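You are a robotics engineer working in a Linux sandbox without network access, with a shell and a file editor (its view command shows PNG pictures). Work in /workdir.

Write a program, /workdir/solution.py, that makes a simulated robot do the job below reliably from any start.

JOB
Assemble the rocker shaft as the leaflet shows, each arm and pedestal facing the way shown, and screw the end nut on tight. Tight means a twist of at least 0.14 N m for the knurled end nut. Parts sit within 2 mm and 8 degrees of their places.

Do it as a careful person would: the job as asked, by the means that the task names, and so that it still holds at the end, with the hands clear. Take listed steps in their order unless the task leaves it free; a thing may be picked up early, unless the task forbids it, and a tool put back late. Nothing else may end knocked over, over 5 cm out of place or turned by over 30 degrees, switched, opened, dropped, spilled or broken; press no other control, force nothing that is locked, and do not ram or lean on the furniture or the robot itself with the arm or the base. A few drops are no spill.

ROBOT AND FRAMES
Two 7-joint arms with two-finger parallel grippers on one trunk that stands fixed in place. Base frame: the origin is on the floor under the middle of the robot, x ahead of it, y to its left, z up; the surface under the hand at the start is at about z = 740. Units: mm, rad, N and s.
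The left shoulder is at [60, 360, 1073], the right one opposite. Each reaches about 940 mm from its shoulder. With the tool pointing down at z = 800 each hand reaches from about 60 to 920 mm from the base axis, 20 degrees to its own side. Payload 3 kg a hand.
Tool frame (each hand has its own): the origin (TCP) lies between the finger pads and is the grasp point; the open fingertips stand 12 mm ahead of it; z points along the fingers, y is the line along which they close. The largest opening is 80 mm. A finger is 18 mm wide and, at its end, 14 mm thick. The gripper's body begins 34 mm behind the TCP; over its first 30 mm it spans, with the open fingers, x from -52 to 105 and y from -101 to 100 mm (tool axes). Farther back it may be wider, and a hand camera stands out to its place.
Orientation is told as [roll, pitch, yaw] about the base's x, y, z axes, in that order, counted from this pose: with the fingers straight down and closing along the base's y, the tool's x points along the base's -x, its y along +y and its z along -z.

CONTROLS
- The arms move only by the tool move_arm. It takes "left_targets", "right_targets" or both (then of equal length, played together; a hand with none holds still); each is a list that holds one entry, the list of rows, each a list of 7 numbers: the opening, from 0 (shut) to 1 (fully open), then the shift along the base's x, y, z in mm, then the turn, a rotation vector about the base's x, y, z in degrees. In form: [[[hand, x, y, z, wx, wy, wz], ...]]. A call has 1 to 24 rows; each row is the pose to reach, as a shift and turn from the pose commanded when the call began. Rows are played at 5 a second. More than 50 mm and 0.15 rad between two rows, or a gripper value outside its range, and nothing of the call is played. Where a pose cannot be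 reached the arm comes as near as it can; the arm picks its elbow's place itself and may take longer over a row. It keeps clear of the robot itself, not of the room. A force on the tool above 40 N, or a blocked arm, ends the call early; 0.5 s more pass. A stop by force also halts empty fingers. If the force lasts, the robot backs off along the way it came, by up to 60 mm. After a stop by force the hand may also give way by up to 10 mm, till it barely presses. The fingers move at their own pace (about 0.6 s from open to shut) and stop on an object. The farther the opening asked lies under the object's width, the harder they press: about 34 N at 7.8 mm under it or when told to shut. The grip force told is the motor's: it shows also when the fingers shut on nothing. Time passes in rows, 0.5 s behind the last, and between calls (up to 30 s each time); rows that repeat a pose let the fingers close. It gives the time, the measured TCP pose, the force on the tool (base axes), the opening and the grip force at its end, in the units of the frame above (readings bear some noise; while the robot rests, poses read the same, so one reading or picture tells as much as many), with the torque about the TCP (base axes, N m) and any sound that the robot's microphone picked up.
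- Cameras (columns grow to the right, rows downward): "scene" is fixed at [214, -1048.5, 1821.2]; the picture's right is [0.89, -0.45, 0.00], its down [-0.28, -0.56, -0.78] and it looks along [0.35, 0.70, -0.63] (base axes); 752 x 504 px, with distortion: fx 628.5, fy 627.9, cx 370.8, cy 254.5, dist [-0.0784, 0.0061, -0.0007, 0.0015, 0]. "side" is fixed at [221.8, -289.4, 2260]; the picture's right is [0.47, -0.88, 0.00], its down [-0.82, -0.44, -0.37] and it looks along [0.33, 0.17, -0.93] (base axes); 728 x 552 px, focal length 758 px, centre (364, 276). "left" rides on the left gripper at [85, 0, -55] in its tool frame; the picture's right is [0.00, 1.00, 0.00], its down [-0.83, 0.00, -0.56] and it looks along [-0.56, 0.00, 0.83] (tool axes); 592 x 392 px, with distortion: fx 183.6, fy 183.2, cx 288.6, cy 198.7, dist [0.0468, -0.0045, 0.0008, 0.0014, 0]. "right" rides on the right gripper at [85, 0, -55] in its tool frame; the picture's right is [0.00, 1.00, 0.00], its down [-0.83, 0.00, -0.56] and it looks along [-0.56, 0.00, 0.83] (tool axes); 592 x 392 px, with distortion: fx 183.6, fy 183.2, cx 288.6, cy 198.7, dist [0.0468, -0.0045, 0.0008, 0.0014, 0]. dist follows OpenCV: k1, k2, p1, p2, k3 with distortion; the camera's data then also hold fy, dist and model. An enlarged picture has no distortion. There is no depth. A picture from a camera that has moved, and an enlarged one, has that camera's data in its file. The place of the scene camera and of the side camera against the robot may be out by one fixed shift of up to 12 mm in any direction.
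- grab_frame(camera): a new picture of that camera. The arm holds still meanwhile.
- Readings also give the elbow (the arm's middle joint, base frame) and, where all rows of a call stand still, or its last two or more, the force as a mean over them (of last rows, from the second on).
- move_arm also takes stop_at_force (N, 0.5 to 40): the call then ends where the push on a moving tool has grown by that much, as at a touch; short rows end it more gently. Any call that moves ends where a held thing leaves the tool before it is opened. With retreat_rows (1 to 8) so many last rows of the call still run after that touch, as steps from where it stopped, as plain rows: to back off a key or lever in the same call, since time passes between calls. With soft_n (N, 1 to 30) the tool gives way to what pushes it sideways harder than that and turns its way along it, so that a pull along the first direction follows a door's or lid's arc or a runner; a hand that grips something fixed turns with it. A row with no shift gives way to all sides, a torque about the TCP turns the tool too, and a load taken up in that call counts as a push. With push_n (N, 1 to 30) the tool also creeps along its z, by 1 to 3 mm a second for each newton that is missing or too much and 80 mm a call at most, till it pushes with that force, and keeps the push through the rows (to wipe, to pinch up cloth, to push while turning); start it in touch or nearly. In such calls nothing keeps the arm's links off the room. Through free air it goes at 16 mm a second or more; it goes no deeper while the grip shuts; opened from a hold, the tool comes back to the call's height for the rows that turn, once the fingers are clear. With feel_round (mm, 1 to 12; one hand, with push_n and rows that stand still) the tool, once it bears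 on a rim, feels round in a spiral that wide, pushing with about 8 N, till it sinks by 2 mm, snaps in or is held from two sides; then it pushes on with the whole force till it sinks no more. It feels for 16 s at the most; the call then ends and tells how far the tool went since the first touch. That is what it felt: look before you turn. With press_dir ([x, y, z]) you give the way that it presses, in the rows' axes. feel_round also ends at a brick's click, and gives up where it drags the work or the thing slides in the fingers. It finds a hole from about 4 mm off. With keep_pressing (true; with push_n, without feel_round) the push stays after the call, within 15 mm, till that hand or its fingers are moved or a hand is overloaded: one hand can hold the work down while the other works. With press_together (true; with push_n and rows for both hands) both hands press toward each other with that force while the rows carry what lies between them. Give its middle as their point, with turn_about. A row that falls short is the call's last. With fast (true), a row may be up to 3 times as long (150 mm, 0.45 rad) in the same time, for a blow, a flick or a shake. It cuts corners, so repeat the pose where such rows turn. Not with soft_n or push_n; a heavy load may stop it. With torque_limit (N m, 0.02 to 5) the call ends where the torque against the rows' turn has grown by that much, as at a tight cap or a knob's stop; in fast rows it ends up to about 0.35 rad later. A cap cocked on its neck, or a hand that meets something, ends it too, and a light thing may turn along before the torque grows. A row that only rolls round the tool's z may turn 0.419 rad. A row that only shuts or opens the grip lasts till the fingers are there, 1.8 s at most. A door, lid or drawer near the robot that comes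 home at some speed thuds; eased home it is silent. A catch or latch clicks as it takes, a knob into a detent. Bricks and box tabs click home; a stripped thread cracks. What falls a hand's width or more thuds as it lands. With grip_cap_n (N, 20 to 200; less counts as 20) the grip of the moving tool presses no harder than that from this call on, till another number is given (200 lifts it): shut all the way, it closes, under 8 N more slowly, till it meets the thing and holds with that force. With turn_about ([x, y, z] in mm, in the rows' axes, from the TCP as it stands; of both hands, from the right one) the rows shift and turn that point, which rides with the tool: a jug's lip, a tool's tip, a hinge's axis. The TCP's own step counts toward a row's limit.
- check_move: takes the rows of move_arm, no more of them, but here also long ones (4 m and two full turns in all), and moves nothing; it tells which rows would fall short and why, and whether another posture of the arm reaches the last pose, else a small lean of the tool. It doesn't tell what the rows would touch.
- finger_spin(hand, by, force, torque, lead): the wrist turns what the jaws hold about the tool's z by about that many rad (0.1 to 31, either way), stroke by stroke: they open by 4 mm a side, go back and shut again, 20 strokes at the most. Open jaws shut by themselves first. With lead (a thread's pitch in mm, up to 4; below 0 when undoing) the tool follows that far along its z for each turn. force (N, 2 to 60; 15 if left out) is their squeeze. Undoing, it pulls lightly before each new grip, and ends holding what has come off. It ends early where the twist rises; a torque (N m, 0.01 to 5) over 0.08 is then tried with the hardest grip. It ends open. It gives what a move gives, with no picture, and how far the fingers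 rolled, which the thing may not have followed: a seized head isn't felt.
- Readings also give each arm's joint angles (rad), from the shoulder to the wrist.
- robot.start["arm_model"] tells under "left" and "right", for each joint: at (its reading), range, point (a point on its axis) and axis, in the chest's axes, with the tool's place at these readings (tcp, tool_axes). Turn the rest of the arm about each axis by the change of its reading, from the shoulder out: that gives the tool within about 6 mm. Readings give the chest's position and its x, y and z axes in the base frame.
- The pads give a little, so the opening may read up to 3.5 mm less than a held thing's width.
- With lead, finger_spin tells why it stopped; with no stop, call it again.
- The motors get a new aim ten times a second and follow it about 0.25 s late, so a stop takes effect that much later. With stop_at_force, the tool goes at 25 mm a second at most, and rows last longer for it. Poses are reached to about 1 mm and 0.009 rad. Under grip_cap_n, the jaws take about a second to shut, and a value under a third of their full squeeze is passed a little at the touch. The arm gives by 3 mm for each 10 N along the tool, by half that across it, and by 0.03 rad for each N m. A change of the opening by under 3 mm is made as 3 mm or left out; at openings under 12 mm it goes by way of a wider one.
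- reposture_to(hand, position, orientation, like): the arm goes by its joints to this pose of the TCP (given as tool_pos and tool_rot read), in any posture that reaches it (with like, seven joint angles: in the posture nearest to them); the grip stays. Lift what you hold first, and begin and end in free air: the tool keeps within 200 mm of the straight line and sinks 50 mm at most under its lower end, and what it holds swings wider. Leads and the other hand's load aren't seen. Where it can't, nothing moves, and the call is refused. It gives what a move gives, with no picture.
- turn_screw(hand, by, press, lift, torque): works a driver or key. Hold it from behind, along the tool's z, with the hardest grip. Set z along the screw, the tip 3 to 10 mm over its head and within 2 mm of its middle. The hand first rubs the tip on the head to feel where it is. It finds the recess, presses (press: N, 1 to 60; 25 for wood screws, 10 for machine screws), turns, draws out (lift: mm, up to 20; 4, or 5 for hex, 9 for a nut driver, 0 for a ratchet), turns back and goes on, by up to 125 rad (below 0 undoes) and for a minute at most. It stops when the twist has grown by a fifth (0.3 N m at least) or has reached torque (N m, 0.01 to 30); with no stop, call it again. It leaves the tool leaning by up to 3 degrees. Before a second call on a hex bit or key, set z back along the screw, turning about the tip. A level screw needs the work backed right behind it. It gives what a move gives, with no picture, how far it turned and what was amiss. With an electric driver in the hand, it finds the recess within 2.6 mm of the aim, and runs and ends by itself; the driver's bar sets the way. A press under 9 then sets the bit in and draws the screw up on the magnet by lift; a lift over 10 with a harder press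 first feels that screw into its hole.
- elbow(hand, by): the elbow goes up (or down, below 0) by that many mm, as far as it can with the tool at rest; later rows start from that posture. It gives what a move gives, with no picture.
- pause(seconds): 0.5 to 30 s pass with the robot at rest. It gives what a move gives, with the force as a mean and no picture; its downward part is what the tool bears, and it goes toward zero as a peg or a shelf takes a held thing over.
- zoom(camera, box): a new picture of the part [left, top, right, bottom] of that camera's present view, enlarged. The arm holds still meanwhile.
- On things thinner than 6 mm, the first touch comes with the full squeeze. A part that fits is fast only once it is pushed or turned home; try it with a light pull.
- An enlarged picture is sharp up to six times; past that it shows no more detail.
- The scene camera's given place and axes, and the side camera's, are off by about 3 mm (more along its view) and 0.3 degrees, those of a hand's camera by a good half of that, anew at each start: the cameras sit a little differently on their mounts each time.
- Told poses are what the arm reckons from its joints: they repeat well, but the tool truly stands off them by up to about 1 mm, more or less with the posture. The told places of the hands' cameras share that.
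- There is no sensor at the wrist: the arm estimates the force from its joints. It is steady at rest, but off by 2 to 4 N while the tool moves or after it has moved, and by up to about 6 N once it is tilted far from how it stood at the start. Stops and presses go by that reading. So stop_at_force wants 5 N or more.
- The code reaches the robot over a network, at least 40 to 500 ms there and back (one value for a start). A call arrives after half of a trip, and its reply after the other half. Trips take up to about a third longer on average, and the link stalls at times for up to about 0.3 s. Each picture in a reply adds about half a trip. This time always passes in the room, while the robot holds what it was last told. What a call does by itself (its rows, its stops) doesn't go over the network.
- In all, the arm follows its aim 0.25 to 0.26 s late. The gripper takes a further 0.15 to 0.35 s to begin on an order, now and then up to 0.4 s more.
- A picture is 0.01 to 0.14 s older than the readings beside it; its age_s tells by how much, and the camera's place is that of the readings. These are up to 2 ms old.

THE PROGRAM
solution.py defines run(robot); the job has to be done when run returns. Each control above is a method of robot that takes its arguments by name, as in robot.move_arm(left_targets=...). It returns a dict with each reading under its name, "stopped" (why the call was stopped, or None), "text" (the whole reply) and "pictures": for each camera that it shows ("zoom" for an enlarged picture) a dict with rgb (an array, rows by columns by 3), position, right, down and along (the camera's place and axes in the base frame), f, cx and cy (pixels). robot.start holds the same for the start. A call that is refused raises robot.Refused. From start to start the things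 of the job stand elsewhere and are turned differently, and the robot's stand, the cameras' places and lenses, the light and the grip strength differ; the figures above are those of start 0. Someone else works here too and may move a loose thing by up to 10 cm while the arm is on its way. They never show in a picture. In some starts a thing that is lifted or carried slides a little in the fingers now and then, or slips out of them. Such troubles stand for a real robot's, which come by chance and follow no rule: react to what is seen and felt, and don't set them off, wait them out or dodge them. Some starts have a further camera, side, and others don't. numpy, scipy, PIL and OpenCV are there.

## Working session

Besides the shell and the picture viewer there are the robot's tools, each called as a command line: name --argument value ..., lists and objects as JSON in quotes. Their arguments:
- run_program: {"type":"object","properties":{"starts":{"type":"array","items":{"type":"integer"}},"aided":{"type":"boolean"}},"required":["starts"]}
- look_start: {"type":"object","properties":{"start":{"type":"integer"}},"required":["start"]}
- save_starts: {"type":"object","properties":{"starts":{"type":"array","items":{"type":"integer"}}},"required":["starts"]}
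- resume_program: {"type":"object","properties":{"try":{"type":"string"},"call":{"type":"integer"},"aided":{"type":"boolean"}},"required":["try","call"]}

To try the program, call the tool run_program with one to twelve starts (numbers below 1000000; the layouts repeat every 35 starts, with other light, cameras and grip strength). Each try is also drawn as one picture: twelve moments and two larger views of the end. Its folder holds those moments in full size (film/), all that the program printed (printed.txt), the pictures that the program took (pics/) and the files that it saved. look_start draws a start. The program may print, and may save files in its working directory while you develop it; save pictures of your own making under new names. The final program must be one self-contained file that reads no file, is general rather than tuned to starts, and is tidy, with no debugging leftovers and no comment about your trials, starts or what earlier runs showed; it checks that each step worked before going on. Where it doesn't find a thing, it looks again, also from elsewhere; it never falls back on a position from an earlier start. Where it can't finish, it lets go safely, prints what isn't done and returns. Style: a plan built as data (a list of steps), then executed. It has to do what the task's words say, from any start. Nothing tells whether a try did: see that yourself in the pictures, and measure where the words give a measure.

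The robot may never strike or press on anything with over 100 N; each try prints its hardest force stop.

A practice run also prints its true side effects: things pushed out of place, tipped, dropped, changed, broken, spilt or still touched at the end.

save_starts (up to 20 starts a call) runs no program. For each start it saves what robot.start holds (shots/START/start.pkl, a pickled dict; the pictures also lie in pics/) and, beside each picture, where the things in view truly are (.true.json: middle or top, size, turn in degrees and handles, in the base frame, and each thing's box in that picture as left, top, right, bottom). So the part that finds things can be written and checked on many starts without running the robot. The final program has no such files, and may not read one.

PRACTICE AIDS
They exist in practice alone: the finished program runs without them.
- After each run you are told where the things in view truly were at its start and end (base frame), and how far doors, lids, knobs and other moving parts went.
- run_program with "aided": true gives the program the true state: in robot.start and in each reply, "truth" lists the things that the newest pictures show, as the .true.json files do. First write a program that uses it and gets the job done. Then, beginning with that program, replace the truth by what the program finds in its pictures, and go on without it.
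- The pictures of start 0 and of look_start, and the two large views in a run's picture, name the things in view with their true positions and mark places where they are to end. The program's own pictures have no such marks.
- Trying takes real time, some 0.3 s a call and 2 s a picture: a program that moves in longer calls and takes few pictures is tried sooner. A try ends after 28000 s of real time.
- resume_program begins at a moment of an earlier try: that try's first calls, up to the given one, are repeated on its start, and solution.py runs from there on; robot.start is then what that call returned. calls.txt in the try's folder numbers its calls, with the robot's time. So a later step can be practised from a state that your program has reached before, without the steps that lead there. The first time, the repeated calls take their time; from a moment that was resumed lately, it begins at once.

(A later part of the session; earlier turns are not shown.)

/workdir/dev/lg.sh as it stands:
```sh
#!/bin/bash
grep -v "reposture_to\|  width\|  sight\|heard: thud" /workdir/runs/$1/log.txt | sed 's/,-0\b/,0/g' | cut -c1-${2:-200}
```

run_program --starts '[185,186,187,188,189,190,191,192,193,194]' --aided true

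```text
start 185: the program ran to its end; ended at 832 s after 447 calls; force stops 0; side effects: none; picture: runs/032_start185/film.png
truly, at the start (base frame, mm): shaft washer middle [787.0, -208.0, 756.0], turned -91.0 degrees; red rocker arm middle [590.0, 259.0, 749.0], turned -119.0 degrees; shaft pedestal middle [690.0, 125.0, 751.0], turned 134.0 degrees; blue rocker arm middle [620.0, -22.0, 749.0], turned 95.0 degrees; shaft washer middle [779.0, -144.0, 756.0], turned -80.0 degrees; spacer spring middle [595.0, -253.0, 752.0], turned 81.0 degrees; shaft washer middle [728.0, -215.0, 756.0], turned -83.0 degrees; blue rocker arm middle [708.0, 242.0, 749.0], turned 124.0 degrees; shaft pedestal middle [871.0, -77.0, 751.0], turned 2.0 degrees; red rocker arm middle [502.0, -53.0, 749.0], turned -143.0 degrees; shaft washer middle [720.0, -152.0, 756.0], turned -89.0 degrees; knurled end nut middle [848.0, -200.0, 749.0], turned 98.0 degrees; leaflet middle [943.0, 237.0, 873.0], turned -89.0 degrees
truly, at the end (base frame, mm): shaft washer middle [720.0, -30.0, 836.0], turned -92.0 degrees; red rocker arm middle [718.0, -24.0, 914.0], turned -90.0 degrees; shaft pedestal middle [728.0, -30.0, 894.0], turned -91.0 degrees; blue rocker arm middle [718.0, -24.0, 826.0], turned -92.0 degrees; shaft washer middle [720.0, -30.0, 863.0], turned -77.0 degrees; spacer spring middle [720.0, -29.0, 850.0], turned 80.0 degrees; shaft washer middle [720.0, -30.0, 775.0], turned -56.0 degrees; blue rocker arm middle [719.0, -24.0, 874.0], turned -93.0 degrees; shaft pedestal middle [728.0, -30.0, 806.0], turned -92.0 degrees; red rocker arm middle [718.0, -24.0, 786.0], turned -93.0 degrees; shaft washer middle [720.0, -30.0, 924.0], turned -89.0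 degrees; knurled end nut middle [720.0, -30.0, 936.0], turned -115.0 degrees
Done: the rocker shaft is assembled and its nut is tight.
real 678 s

start 186: the program ran to its end; ended at 1166 s after 640 calls; force stops 0; side effects: none; picture: runs/032_start186/film.png
truly, at the start (base frame, mm): shaft washer middle [777.0, -127.0, 756.0], turned -88.0 degrees; red rocker arm middle [599.0, 396.0, 749.0], turned 179.0 degrees; shaft pedestal middle [441.0, 246.0, 751.0], turned -32.0 degrees; blue rocker arm middle [730.0, 371.0, 749.0], turned 134.0 degrees; shaft washer middle [766.0, -64.0, 756.0], turned -77.0 degrees; spacer spring middle [835.0, 1.0, 752.0], turned -137.0 degrees; shaft washer middle [718.0, -137.0, 756.0], turned -80.0 degrees; blue rocker arm middle [682.0, 256.0, 749.0], turned -100.0 degrees; shaft pedestal middle [598.0, -62.0, 751.0], turned -5.0 degrees; red rocker arm middle [566.0, 221.0, 749.0], turned 95.0 degrees; shaft washer middle [707.0, -74.0, 756.0], turned -86.0 degrees; knurled end nut middle [535.0, -19.0, 749.0], turned -11.0 degrees; washer rack middle [742.0, -101.0, 749.0], turned -80.0 degrees
truly, at the end (base frame, mm): shaft washer middle [670.0, 70.0, 775.0], turned -88.0 degrees; red rocker arm middle [668.0, 76.0, 786.0], turned -90.0 degrees; shaft pedestal middle [678.0, 71.0, 894.0], turned -89.0 degrees; blue rocker arm middle [668.0, 77.0, 874.0], turned -91.0 degrees; shaft washer middle [766.0, -64.0, 756.0], turned -77.0 degrees; spacer spring middle [671.0, 70.0, 850.0], turned 102.0 degrees; shaft washer middle [670.0, 70.0, 863.0], turned -78.0 degrees; blue rocker arm middle [667.0, 76.0, 826.0], turned -84.0 degrees; shaft pedestal middle [678.0, 70.0, 806.0], turned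 -93.0 degrees; red rocker arm middle [540.0, 185.0, 749.0], turned -151.0 degrees; shaft washer middle [670.0, 70.0, 836.0], turned -86.0 degrees; knurled end nut middle [535.0, -19.0, 749.0], turned -11.0 degrees
thread red arm - the red arm slipped from the fingers
thread red arm - the red arm slipped from the fingers
thread red arm - the hand met something on its way to the red arm
thread red arm - the red arm lies where no hand can take it
thread red arm - the hand met something on its way to the red arm
thread red arm - the red arm slipped from the fingers
Not done: thread red arm, thread washer, square_arms, screw_on end nut, square_arms, withdraw
real 886 s

start 187: the program crashed; ended at 1784 s after 1400 calls; force stops 0; side effects: rk nut is still touched; picture: runs/032_start187/film.png
truly, at the start (base frame, mm): shaft washer middle [704.0, -129.0, 756.0], turned -103.0 degrees; red rocker arm middle [587.0, 482.0, 749.0], turned -62.0 degrees; shaft pedestal middle [776.0, 112.0, 751.0], turned 113.0 degrees; blue rocker arm middle [704.0, 286.0, 749.0], turned -77.0 degrees; shaft washer middle [709.0, -66.0, 756.0], turned -92.0 degrees; spacer spring middle [578.0, -17.0, 752.0], turned 49.0 degrees; shaft washer middle [644.0, -124.0, 756.0], turned -95.0 degrees; blue rocker arm middle [564.0, 284.0, 749.0], turned 122.0 degrees; shaft pedestal middle [516.0, 71.0, 751.0], turned 92.0 degrees; red rocker arm middle [761.0, 387.0, 749.0], turned -113.0 degrees; shaft washer middle [649.0, -60.0, 756.0], turned -101.0 degrees; knurled end nut middle [567.0, -121.0, 749.0], turned 154.0 degrees
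truly, at the end (base frame, mm): shaft washer middle [670.0, 120.0, 863.0], turned -99.0 degrees; red rocker arm middle [668.0, 126.0, 914.0], turned -89.0 degrees; shaft pedestal middle [678.0, 120.0, 894.0], turned -90.0 degrees; blue rocker arm middle [667.0, 126.0, 826.0], turned -89.0 degrees; shaft washer middle [670.0, 120.0, 836.0], turned -92.0 degrees; spacer spring middle [670.0, 121.0, 850.0], turned 97.0 degrees; shaft washer middle [670.0, 120.0, 924.0], turned -95.0 degrees; blue rocker arm middle [668.0, 126.0, 874.0], turned -90.0 degrees; shaft pedestal middle [678.0, 120.0, 806.0], turned -91.0 degrees; red rocker arm middle [668.0, 126.0, 786.0], turned -92.0 degrees; shaft washer middle [669.0, 120.0, 775.0], turned 79.0 degrees; knurled end nut middle [670.0, 120.0, 943.0], turned 153.0 degrees; washer rack middle [676.0, -95.0, 749.0], turned -95.0 degrees; leaflet middle [920.0, 431.0, 873.0], turned -89.0 degrees
thread red arm - the red arm slipped from the fingers
thread blue arm - the blue arm slipped from the fingers
thread blue arm - the part is not where it was seen
thread blue arm - the part is not where it was seen
thread spring - the spring slipped from the fingers
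solution.py:1926: UserWarning: Gimbal lock detected. Setting third angle to zero since it is not possible to uniquely determine all angles.
  if after: after(r,s,*a,**k)
real 1353 s
Traceback (most recent call last):
  File "solution.py", line 1981, in run
    try: _run(_R(robot))
         ~~~~^^^^^^^^^^^
  File "solution.py", line 1881, in run
    if not attempt(job, *step):
           ~~~~~~~^^^^^^^^^^^^
  File "solution.py", line 1870, in attempt
    action(job, *arguments)
    ~~~~~~^^^^^^^^^^^^^^^^^
  File "solution.py", line 1814, in screw_on
    is_tight = self.tighten(grasp.hand, loosen_first=nut and not self.is_seated(nut))
  File "solution.py", line 1925, in g
    r=f(s,*a,**k)
  File "solution.py", line 1707, in tighten
    stopped = hand.call("finger_spin", hand=hand.name, by=25, force=force, torque=NUT_TORQUE,
  File "solution.py", line 1197, in call
    reply = getattr(self.robot, control)(**arguments)
  File "solution.py", line 1911, in f
    if _S['calls']>_CAP: raise RuntimeError('call cap')
                         ^^^^^^^^^^^^^^^^^^^^^^^^^^^^^^
RuntimeError: call cap

start 188: the program ran to its end; ended at 882 s after 422 calls; force stops 0; side effects: none; picture: runs/032_start188/film.png
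truly, at the start (base frame, mm): shaft washer middle [710.0, -413.0, 756.0], turned -94.0 degrees; red rocker arm middle [638.0, 73.0, 749.0], turned -178.0 degrees; shaft pedestal middle [764.0, 140.0, 751.0], turned 96.0 degrees; blue rocker arm middle [853.0, -144.0, 749.0], turned -40.0 degrees; shaft washer middle [705.0, -350.0, 756.0], turned -83.0 degrees; spacer spring middle [749.0, -230.0, 752.0], turned -102.0 degrees; shaft washer middle [650.0, -418.0, 756.0], turned -86.0 degrees; blue rocker arm middle [756.0, 4.0, 749.0], turned -60.0 degrees; shaft pedestal middle [495.0, -346.0, 751.0], turned -104.0 degrees; red rocker arm middle [549.0, 182.0, 749.0], turned 12.0 degrees; shaft washer middle [645.0, -354.0, 756.0], turned -92.0 degrees; knurled end nut middle [546.0, -453.0, 749.0], turned 174.0 degrees; leaflet middle [909.0, 120.0, 873.0], turned -89.0 degrees
truly, at the end (base frame, mm): shaft washer middle [670.0, -180.0, 775.0], turned -117.0 degrees; red rocker arm middle [668.0, -174.0, 786.0], turned -92.0 degrees; shaft pedestal middle [678.0, -181.0, 894.0], turned -92.0 degrees; blue rocker arm middle [668.0, -174.0, 826.0], turned -92.0 degrees; shaft washer middle [670.0, -180.0, 836.0], turned -74.0 degrees; spacer spring middle [670.0, -180.0, 850.0], turned 43.0 degrees; shaft washer middle [670.0, -180.0, 863.0], turned -83.0 degrees; blue rocker arm middle [668.0, -174.0, 874.0], turned -89.0 degrees; shaft pedestal middle [678.0, -180.0, 806.0], turned -90.0 degrees; red rocker arm middle [668.0, -174.0, 914.0], turned -90.0 degrees; shaft washer middle [670.0, -180.0, 924.0], turned -92.0 degrees; knurled end nut middle [670.0, -180.0, 936.0], turned 173.0 degrees
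Done: the rocker shaft is assembled and its nut is tight.
real 720 s

start 189: the program ran to its end; ended at 799 s after 431 calls; force stops 0; side effects: none; picture: runs/032_start189/film.png
truly, at the start (base frame, mm): shaft washer middle [706.0, -209.0, 756.0], turned -115.0 degrees; red rocker arm middle [625.0, 255.0, 749.0], turned -12.0 degrees; shaft pedestal middle [655.0, 159.0, 751.0], turned 164.0 degrees; blue rocker arm middle [579.0, 342.0, 749.0], turned -125.0 degrees; shaft washer middle [725.0, -148.0, 756.0], turned -104.0 degrees; spacer spring middle [551.0, 166.0, 752.0], turned 167.0 degrees; shaft washer middle [649.0, -191.0, 756.0], turned -107.0 degrees; blue rocker arm middle [531.0, -87.0, 749.0], turned 117.0 degrees; shaft pedestal middle [518.0, 92.0, 751.0], turned -56.0 degrees; red rocker arm middle [798.0, -51.0, 749.0], turned -177.0 degrees; shaft washer middle [668.0, -130.0, 756.0], turned -113.0 degrees; knurled end nut middle [639.0, -284.0, 749.0], turned -36.0 degrees; washer rack middle [687.0, -170.0, 749.0], turned -107.0 degrees
truly, at the end (base frame, mm): shaft washer middle [670.0, 20.0, 775.0], turned -148.0 degrees; red rocker arm middle [669.0, 27.0, 786.0], turned -94.0 degrees; shaft pedestal middle [678.0, 21.0, 806.0], turned -88.0 degrees; blue rocker arm middle [667.0, 26.0, 826.0], turned -88.0 degrees; shaft washer middle [670.0, 20.0, 836.0], turned -94.0 degrees; spacer spring middle [670.0, 20.0, 850.0], turned 172.0 degrees; shaft washer middle [670.0, 20.0, 924.0], turned -109.0 degrees; blue rocker arm middle [668.0, 26.0, 874.0], turned -90.0 degrees; shaft pedestal middle [678.0, 21.0, 894.0], turned -87.0 degrees; red rocker arm middle [668.0, 26.0, 914.0], turned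 -91.0 degrees; shaft washer middle [670.0, 20.0, 863.0], turned -108.0 degrees; knurled end nut middle [670.0, 20.0, 936.0], turned -36.0 degrees
thread blue arm - the blue arm slipped from the fingers
thread pedestal - the pedestal slipped from the fingers
Done: the rocker shaft is assembled and its nut is tight.
real 666 s

start 190: the program ran to its end; ended at 784 s after 388 calls; force stops 0; side effects: none; picture: runs/032_start190/film.png
truly, at the start (base frame, mm): shaft washer middle [791.0, -251.0, 756.0], turned -80.0 degrees; red rocker arm middle [483.0, 213.0, 749.0], turned 46.0 degrees; shaft pedestal middle [700.0, 153.0, 751.0], turned 73.0 degrees; blue rocker arm middle [633.0, 282.0, 749.0], turned -124.0 degrees; shaft washer middle [770.0, -191.0, 756.0], turned -69.0 degrees; spacer spring middle [649.0, -262.0, 752.0], turned 104.0 degrees; shaft washer middle [734.0, -270.0, 756.0], turned -72.0 degrees; blue rocker arm middle [485.0, -57.0, 749.0], turned -57.0 degrees; shaft pedestal middle [569.0, -134.0, 751.0], turned -25.0 degrees; red rocker arm middle [615.0, 55.0, 749.0], turned -154.0 degrees; shaft washer middle [713.0, -210.0, 756.0], turned -78.0 degrees; knurled end nut middle [465.0, -171.0, 749.0], turned -137.0 degrees
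truly, at the end (base frame, mm): shaft washer middle [670.0, -80.0, 836.0], turned -83.0 degrees; red rocker arm middle [668.0, -74.0, 914.0], turned -93.0 degrees; shaft pedestal middle [678.0, -80.0, 894.0], turned -93.0 degrees; blue rocker arm middle [668.0, -74.0, 874.0], turned -91.0 degrees; shaft washer middle [670.0, -80.0, 924.0], turned -13.0 degrees; spacer spring middle [670.0, -80.0, 850.0], turned 97.0 degrees; shaft washer middle [670.0, -80.0, 775.0], turned -104.0 degrees; blue rocker arm middle [668.0, -74.0, 826.0], turned -91.0 degrees; shaft pedestal middle [678.0, -80.0, 806.0], turned -91.0 degrees; red rocker arm middle [668.0, -74.0, 786.0], turned -91.0 degrees; shaft washer middle [670.0, -80.0, 863.0], turned -53.0 degrees; knurled end nut middle [670.0, -80.0, 936.0], turned -137.0 degrees
Done: the rocker shaft is assembled and its nut is tight.
real 621 s

start 191: the program ran to its end; ended at 991 s after 512 calls; force stops 0; side effects: none; picture: runs/032_start191/film.png
truly, at the start (base frame, mm): shaft washer middle [787.0, -107.0, 756.0], turned -77.0 degrees; red rocker arm middle [719.0, 388.0, 749.0], turned 99.0 degrees; shaft pedestal middle [657.0, 340.0, 751.0], turned 77.0 degrees; blue rocker arm middle [570.0, 189.0, 749.0], turned -26.0 degrees; shaft washer middle [764.0, -48.0, 756.0], turned -66.0 degrees; spacer spring middle [531.0, -133.0, 752.0], turned -104.0 degrees; shaft washer middle [731.0, -129.0, 756.0], turned -69.0 degrees; blue rocker arm middle [565.0, 403.0, 749.0], turned 85.0 degrees; shaft pedestal middle [844.0, 125.0, 751.0], turned -44.0 degrees; red rocker arm middle [595.0, -74.0, 749.0], turned -83.0 degrees; shaft washer middle [708.0, -69.0, 756.0], turned -75.0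 degrees; knurled end nut middle [795.0, 35.0, 749.0], turned -151.0 degrees; washer rack middle [748.0, -88.0, 749.0], turned -69.0 degrees
truly, at the end (base frame, mm): shaft washer middle [670.0, 70.0, 863.0], turned -89.0 degrees; red rocker arm middle [668.0, 76.0, 914.0], turned -93.0 degrees; shaft pedestal middle [678.0, 70.0, 894.0], turned -92.0 degrees; blue rocker arm middle [668.0, 76.0, 826.0], turned -90.0 degrees; shaft washer middle [670.0, 70.0, 924.0], turned -68.0 degrees; spacer spring middle [670.0, 70.0, 850.0], turned -110.0 degrees; shaft washer middle [670.0, 71.0, 775.0], turned 179.0 degrees; blue rocker arm middle [668.0, 76.0, 874.0], turned -92.0 degrees; shaft pedestal middle [678.0, 70.0, 806.0], turned -88.0 degrees; red rocker arm middle [668.0, 76.0, 786.0], turned -89.0 degrees; shaft washer middle [670.0, 71.0, 836.0], turned -109.0 degrees; knurled end nut middle [670.0, 70.0, 936.0], turned -31.0 degrees
thread red arm - the red arm slipped from the fingers
thread pedestal - the pedestal slipped from the fingers
Done: the rocker shaft is assembled and its nut is tight.
real 806 s

start 192: the program ran to its end; ended at 893 s after 401 calls; force stops 0; side effects: none; picture: runs/032_start192/film.png
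truly, at the start (base frame, mm): shaft washer middle [700.0, -271.0, 756.0], turned -103.0 degrees; red rocker arm middle [505.0, 270.0, 749.0], turned -169.0 degrees; shaft pedestal middle [726.0, 255.0, 751.0], turned 20.0 degrees; blue rocker arm middle [675.0, 349.0, 749.0], turned 174.0 degrees; shaft washer middle [706.0, -207.0, 756.0], turned -92.0 degrees; spacer spring middle [680.0, -140.0, 752.0], turned 91.0 degrees; shaft washer middle [640.0, -266.0, 756.0], turned -95.0 degrees; blue rocker arm middle [779.0, -157.0, 749.0], turned -102.0 degrees; shaft pedestal middle [573.0, -114.0, 751.0], turned -77.0 degrees; red rocker arm middle [543.0, 131.0, 749.0], turned 35.0 degrees; shaft washer middle [646.0, -202.0, 756.0], turned -101.0 degrees; knurled end nut middle [402.0, -207.0, 749.0], turned 125.0 degrees
truly, at the end (base frame, mm): shaft washer middle [670.0, -30.0, 836.0], turned -102.0 degrees; red rocker arm middle [668.0, -24.0, 914.0], turned -89.0 degrees; shaft pedestal middle [678.0, -30.0, 894.0], turned -89.0 degrees; blue rocker arm middle [668.0, -24.0, 826.0], turned -92.0 degrees; shaft washer middle [670.0, -30.0, 775.0], turned -121.0 degrees; spacer spring middle [670.0, -29.0, 850.0], turned 38.0 degrees; shaft washer middle [670.0, -30.0, 924.0], turned -97.0 degrees; blue rocker arm middle [668.0, -24.0, 874.0], turned -91.0 degrees; shaft pedestal middle [678.0, -30.0, 806.0], turned -92.0 degrees; red rocker arm middle [668.0, -24.0, 786.0], turned -91.0 degrees; shaft washer middle [670.0, -30.0, 863.0], turned -99.0 degrees; knurled end nut middle [670.0, -30.0, 936.0], turned 126.0 degrees
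Done: the rocker shaft is assembled and its nut is tight.
real 705 s

start 193: the program ran to its end; ended at 995 s after 585 calls; force stops 0; side effects: none; picture: runs/032_start193/film.png
truly, at the start (base frame, mm): shaft washer middle [742.0, -163.0, 756.0], turned -97.0 degrees; red rocker arm middle [633.0, 155.0, 749.0], turned -46.0 degrees; shaft pedestal middle [662.0, 336.0, 751.0], turned 99.0 degrees; blue rocker arm middle [519.0, 103.0, 749.0], turned -148.0 degrees; shaft washer middle [741.0, -99.0, 756.0], turned -86.0 degrees; spacer spring middle [677.0, -327.0, 752.0], turned -130.0 degrees; shaft washer middle [682.0, -164.0, 756.0], turned -89.0 degrees; blue rocker arm middle [526.0, -69.0, 749.0], turned -89.0 degrees; shaft pedestal middle [438.0, 238.0, 751.0], turned 54.0 degrees; red rocker arm middle [637.0, 255.0, 749.0], turned 146.0 degrees; shaft washer middle [681.0, -100.0, 756.0], turned -95.0 degrees; knurled end nut middle [808.0, -123.0, 749.0], turned 107.0 degrees; leaflet middle [854.0, 265.0, 873.0], turned -81.0 degrees
truly, at the end (base frame, mm): shaft washer middle [670.0, 20.0, 836.0], turned -96.0 degrees; red rocker arm middle [669.0, 26.0, 786.0], turned -92.0 degrees; shaft pedestal middle [678.0, 20.0, 806.0], turned -90.0 degrees; blue rocker arm middle [668.0, 26.0, 874.0], turned -90.0 degrees; shaft washer middle [670.0, 20.0, 924.0], turned -116.0 degrees; spacer spring middle [669.0, 20.0, 850.0], turned -127.0 degrees; shaft washer middle [670.0, 20.0, 863.0], turned -86.0 degrees; blue rocker arm middle [668.0, 26.0, 826.0], turned -91.0 degrees; shaft pedestal middle [678.0, 20.0, 894.0], turned -91.0 degrees; red rocker arm middle [668.0, 26.0, 914.0], turned -89.0 degrees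; shaft washer middle [670.0, 20.0, 775.0], turned -124.0 degrees; knurled end nut middle [670.0, 20.0, 936.0], turned 108.0 degrees
thread red arm - the red arm slipped from the fingers
thread blue arm - the blue arm slipped from the fingers
thread pedestal - the pedestal slipped from the fingers
thread pedestal - the pedestal slipped from the fingers
thread red arm - the red arm slipped from the fingers
Done: the rocker shaft is assembled and its nut is tight.
real 800 s

start 194: the program ran to its end; ended at 957 s after 520 calls; force stops 0; side effects: none; picture: runs/032_start194/film.png
truly, at the start (base frame, mm): shaft washer middle [659.0, -93.0, 756.0], turned -79.0 degrees; red rocker arm middle [705.0, 302.0, 749.0], turned 81.0 degrees; shaft pedestal middle [408.0, 415.0, 751.0], turned 111.0 degrees; blue rocker arm middle [845.0, 80.0, 749.0], turned 161.0 degrees; shaft washer middle [638.0, -32.0, 756.0], turned -68.0 degrees; spacer spring middle [499.0, -28.0, 752.0], turned -97.0 degrees; shaft washer middle [602.0, -112.0, 756.0], turned -71.0 degrees; blue rocker arm middle [519.0, 169.0, 749.0], turned 154.0 degrees; shaft pedestal middle [511.0, 68.0, 751.0], turned 101.0 degrees; red rocker arm middle [617.0, 410.0, 749.0], turned 99.0 degrees; shaft washer middle [581.0, -52.0, 756.0], turned -77.0 degrees; knurled end nut middle [676.0, -189.0, 749.0], turned -107.0 degrees
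truly, at the end (base frame, mm): shaft washer middle [670.0, 120.0, 836.0], turned -85.0 degrees; red rocker arm middle [668.0, 126.0, 786.0], turned -89.0 degrees; shaft pedestal middle [678.0, 120.0, 894.0], turned 90.0 degrees; blue rocker arm middle [669.0, 126.0, 874.0], turned -93.0 degrees; shaft washer middle [670.0, 120.0, 775.0], turned -68.0 degrees; spacer spring middle [670.0, 120.0, 850.0], turned -163.0 degrees; shaft washer middle [670.0, 120.0, 924.0], turned -77.0 degrees; blue rocker arm middle [668.0, 126.0, 826.0], turned -91.0 degrees; shaft pedestal middle [678.0, 120.0, 806.0], turned -87.0 degrees; red rocker arm middle [669.0, 126.0, 914.0], turned -91.0 degrees; shaft washer middle [670.0, 120.0, 863.0], turned -81.0 degrees; knurled end nut middle [670.0, 120.0, 936.0], turned -107.0 degrees
thread pedestal - the pedestal slipped from the fingers
thread pedestal - the pedestal slipped from the fingers
Done: the rocker shaft is assembled and its nut is tight.
real 805 s
```

```bash
cd /workdir && bash dev/lg.sh 032_start186 220 | tail -90
```

```text
 388 c244   seat v032_stand spring dz 0.2 turn -0 tilt 0
 393 c250   saw v033_top washer(718.6,-136.7,755.0|-0,0,0)err(0.6,0.3,0|-0)
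 393 c250 TAKE washer right (718.6,-136.7,763.0|-0,0,0) open 44.0 cost 5.4 to (669.7,71.0,916.0|0,0,0)
 416 c262   load v035_load [0.3 0.  2.2] [-0.   0.3 -0. ] share 0.97
 421 c264   let go (669.6,71.0,918.3|0,0,0) (669.3,71.0,908.1|0,0,0) F [0.8, -0.1, 0.6]
 427 c269   seat v036_stand washer dz -0.2 turn -0 tilt 0
 442 c279   saw v037_top blue arm(724.1,374.5,740.0|-136,0,0)err(0.1,0.5,0|0)
 442 c279 TAKE blue arm left (724.1,374.5,756.0|-64,0,0) open 42.0 cost 8.9 to (670.0,71.0,931.0|72,0,0)
 467 c291   load v039_load [ 0.  -0.1 -1.3] [-0.3 -0.9  0.1] share 0.86
 472 c293   let go (669.6,70.2,929.3|72,1,0) (669.7,70.1,914.6|0,0,0) F [-1.7, 0.0, 0.8]
 481 c299   seat v040_stand blue arm dz -0.1 turn -1 tilt 0
 499 c310   saw v041_top pedestal(436.4,238.6,740.0|58,0,0)err(-0.3,0.6,0|-0)
 499 c310 TAKE pedestal right (436.4,238.6,759.0|58,0,0) open 44.0 cost 7.2 to (670.0,70.3,927.0|0,0,0)
 521 c322   load v043_load [-1.2  0.   0.9] [-0.1 -0.4 -0.2] share 0.94
 526 c324   let go (669.3,70.9,927.9|0,0,0) (670.5,70.9,908.0|0,0,0) F [0.9, -0.5, 0.9]
 534 c330   seat v044_stand pedestal dz -0.2 turn 0 tilt 0
 550 c340   saw v045_top red arm(563.5,226.4,740.0|-175,0,0)err(0.2,0.7,0|0)
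 550 c340 TAKE red arm left (563.7,224.0,757.4|-85,20,0) open 42.0 cost 9.1 to (669.8,73.5,932.4|90,20,0)
 568 c347    stop: move_arm stopped in row 5 (left hand): the held thing left the tool; the commanded pose is now the  ('l', [584.1, 193.7, 799.8], [-1.0, 1.4, 1.5])
 568 c347 PRINT thread red arm - the red arm slipped from the fingers
 568 c347 RECOVER ['(584.1,193.7,799.8|51,20,0)', '(399.9,-520.0,1100.2|0,0,0)']
 583 c352   seat v046_stand red arm None
 583 c352 look_over [584. 194. 740.]
 586 c360   saw v047_top red arm(588.6,192.8,740.0|-49,0,0)err(0.0,0.5,0|1)
 598 c367   saw v048_top red arm(588.1,192.8,740.0|-50,0,0)err(-0.5,0.5,0|0)
 598 c367 TAKE red arm left (588.1,192.8,756.0|-140,0,0) open 42.0 cost 8.3 to (669.8,71.1,931.0|-90,0,0)
 611 c373    stop: move_arm stopped in row 4 (left hand): the held thing left the tool; the commanded pose is now the  ('l', [587.8, 192.6, 878.6], [0.1, 1.2, 1.1])
 611 c373 PRINT thread red arm - the red arm slipped from the fingers
 611 c373 RECOVER ['(587.8,192.6,878.6|-140,0,0)', '(399.9,-520.0,1100.2|0,0,0)']
 627 c379   seat v049_stand red arm None
 627 c379 look_over [588. 193. 740.]
 630 c387   saw v050_top red arm(586.1,207.5,753.2|23,-76,-90)UPSET89err(5.1,-5.0,28|90)
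 636 c393   saw v051_top red arm(585.8,207.2,753.2|23,-76,-90)UPSET89err(4.8,-5.3,28|90)
 636 c393 SLIDE red arm left (576.2,213.9,776.1|-4,8,0) [ 11. -26.  -0.] cost 3.2 clear 20
 651 c404   saw v052_top red arm(584.2,206.4,753.2|23,-76,-90)UPSET90err(3.1,-6.1,24|90)
 651 c404 SLIDE red arm left (574.9,171.2,777.5|-0,8,-2) [ 11. -26.   0.] cost 3.3 clear 20
 658 c407    stop: move_arm stopped in row 6 (left hand): the force on the tool changed by as much as was asked; the c ('l', [575.4, 171.5, 780.2], [-2.5, 1.5, 1.2])
 670 c417   saw v053_top red arm(592.3,181.9,753.2|23,-76,-90)UPSET90err(3.2,-5.5,24|89)
 670 c417 SLIDE red arm left (586.2,199.1,776.1|-23,8,0) [ 11. -26.   0.] cost 3.2 clear 20
 685 c428   saw v054_top red arm(592.7,182.4,753.2|23,-76,-90)UPSET90err(3.6,-5.0,24|89)
 685 c428 SLIDE red arm left (613.1,228.8,777.6|-39,8,2) [ 11. -26.   0.] cost 3.3 clear 20
 694 c431    stop: move_arm stopped in row 5 (left hand): the force on the tool changed by as much as was asked; the c ('l', [612.9, 228.2, 780.6], [-2.0, 2.4, 4.1])
 704 c440   saw v055_top red arm(603.2,163.6,753.2|24,-76,-90)UPSET90err(4.0,-5.9,28|90)
 704 c440 SLIDE red arm left (576.4,157.0,776.4|-45,7,-1) [ 12. -26.   0.] cost 3.7 clear 20
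 721 c451   saw v056_top red arm(600.5,156.3,753.2|20,-76,-90)UPSET89err(3.7,-5.5,28|90)
 721 c451 SLIDE red arm left (607.5,213.4,779.8|-17,6,5) [ 10. -26.  -0.] cost 4.0 clear 20
 730 c454    stop: move_arm stopped in row 5 (left hand): the force on the tool changed by as much as was asked; the c ('l', [607.7, 213.4, 783.3], [-1.9, 3.2, 4.8])
 744 c464   saw v057_top red arm(605.9,141.9,740.0|-55,0,0)err(1.8,-1.7,11|12)
 744 c464 SLIDE red arm left (615.5,174.0,769.4|-26,7,1) [-59. -59.   0.] cost 5.1 clear 14
 769 c468    stop: move_arm stopped in row 4 (left hand): the force on the tool changed by as much as was asked; the c ('l', [615.6, 173.7, 778.1], [-2.0, 0.8, 1.7])
 769 c468 PRINT thread red arm - the hand met something on its way to the red arm
 769 c468 RECOVER ['(615.6,173.7,778.1|-26,7,1)', '(399.9,-520.0,1100.2|0,0,0)']
 783 c473   seat v058_stand red arm None
 798 c479   saw v059_top red arm(607.3,138.0,753.2|23,-76,-90)UPSET89err(3.2,-5.4,24|89)
 798 c479 SLIDE red arm left (599.4,193.2,793.1|8,-13,19) [ 11. -26.  -0.] cost 5.9 clear 19
 809 c482    stop: move_arm stopped in row 5 (left hand): the force on the tool changed by as much as was asked; the c ('l', [600.0, 193.4, 795.6], [-2.0, 2.6, 2.5])
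 824 c493   saw v060_top red arm(608.8,140.0,753.2|27,-76,-90)UPSET90err(4.5,-4.2,28|91)
 824 c493 SLIDE red arm left (603.3,150.6,777.9|120,48,0) [ 13. -25.   0.] cost 6.0 clear 20
 868 c511   saw v061_top red arm(601.1,156.1,753.1|-154,83,-90)UPSET89err(-3.2,11.8,28|-90)
 868 c511 SLIDE red arm right (584.6,130.6,775.7|-42,3,-1) [-12.  25.  -0.] cost 3.8 clear 20
 888 c522   saw v062_top red arm(608.4,139.2,753.2|26,-76,-90)UPSET89err(4.1,-5.1,28|90)
 888 c522 SLIDE red arm right (604.3,133.3,777.9|-14,-24,0) [ 12. -25.  -0.] cost 5.4 clear 20
 906 c533   saw v063_top red arm(608.6,139.5,753.2|26,-76,-90)UPSET90err(4.3,-4.8,28|90)
 906 c533 SLIDE red arm right (595.6,99.5,789.5|-10,-22,-14) [ 12. -25.   0.] cost 6.1 clear 19
 914 c536    stop: move_arm stopped in row 6 (right hand): the force on the tool changed by as much as was asked; the  ('r', [595.2, 100.3, 792.5], [-0.2, 1.7, 1.4])
 924 c545   saw v064_top red arm(613.0,139.2,753.2|28,-76,-90)UPSET90err(4.9,-3.4,20|83)
 924 c545 SLIDE red arm right (600.8,139.6,777.5|158,54,0) [ 13. -25.   0.] cost 6.6 clear 20
 965 c562   saw v065_top red arm(608.8,145.7,740.0|-58,0,0)err(0.3,1.6,12|4)
 965 c562 SLIDE red arm left (587.3,125.5,769.1|-36,6,-1) [-62. -36.   0.] cost 5.1 clear 15
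 996 c569    stop: move_arm stopped in row 5 (left hand): the force on the tool changed by as much as was asked; the c ('l', [588.2, 126.4, 775.3], [-1.6, 1.8, 2.2])
1004 c572 PRINT thread red arm - the red arm lies where no hand can take it
1004 c572 RECOVER ['(524.6,89.5,786.4|-36,6,-1)', '(399.7,-520.0,1099.8|-0,0,0)']
1018 c577   seat v066_stand red arm None
1018 c577 look_over [546. 108. 740.]
1021 c585   saw v067_top red arm(591.4,139.9,753.1|-121,83,-90)UPSET89err(-8.3,6.5,24|-91) end nut(535.6,-18.7,740.0|0,0,0)err(0.6,0.3,0|-0)
1029 c591   saw v068_top red arm(606.3,130.9,753.2|59,-76,-90)UPSET90err(6.6,-2.6,24|89)
1029 c591 SLIDE red arm left (560.2,108.6,793.4|-56,-15,-19) [ 24. -15.   0.] cost 6.2 clear 20
1040 c594    stop: move_arm stopped in row 6 (left hand): the force on the tool changed by as much as was asked; the c ('l', [560.8, 109.2, 795.8], [-1.6, 1.4, 3.9])
1051 c603   saw v069_top red arm(604.8,126.7,740.0|-11,0,0)err(-0.2,0.7,5|-1)
1051 c603 SLIDE red arm left (556.6,116.6,781.2|-79,-19,-13) [-81. -22.   0.] cost 6.0 clear 13
1073 c606    stop: move_arm stopped in row 3 (left hand): the force on the tool changed by as much as was asked; the c ('l', [556.9, 116.5, 789.5], [-1.1, 2.0, 4.1])
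1073 c606 PRINT thread red arm - the hand met something on its way to the red arm
1073 c606 RECOVER ['(556.9,116.5,789.5|-79,-19,-13)', '(399.7,-520.0,1099.8|-0,0,0)']
1090 c611   seat v070_stand red arm None
1112 c619   saw v071_top red arm(602.0,127.6,758.0|-12,0,0)UPSET180err(-3.1,0.2,23|178)
1112 c619 TAKE red arm right (600.2,128.6,763.9|96,10,-14) open 42.0 cost 15.9 to (478.2,81.0,763.9|96,10,0)
1145 c632    stop: move_arm stopped in row 2 (right hand): the held thing left the tool; the commanded pose is now the ('r', [600.3, 127.5, 814.2], [0.0, 1.0, 0.0])
1145 c632 PRINT thread red arm - the red arm slipped from the fingers
1145 c632 RECOVER ['(399.5,519.4,1100.0|0,0,0)', '(600.3,127.5,814.2|96,10,-14)']
1166 c640 PRINT Not done: thread red arm, thread washer, square_arms, screw_on end nut, square_arms, withdraw
```

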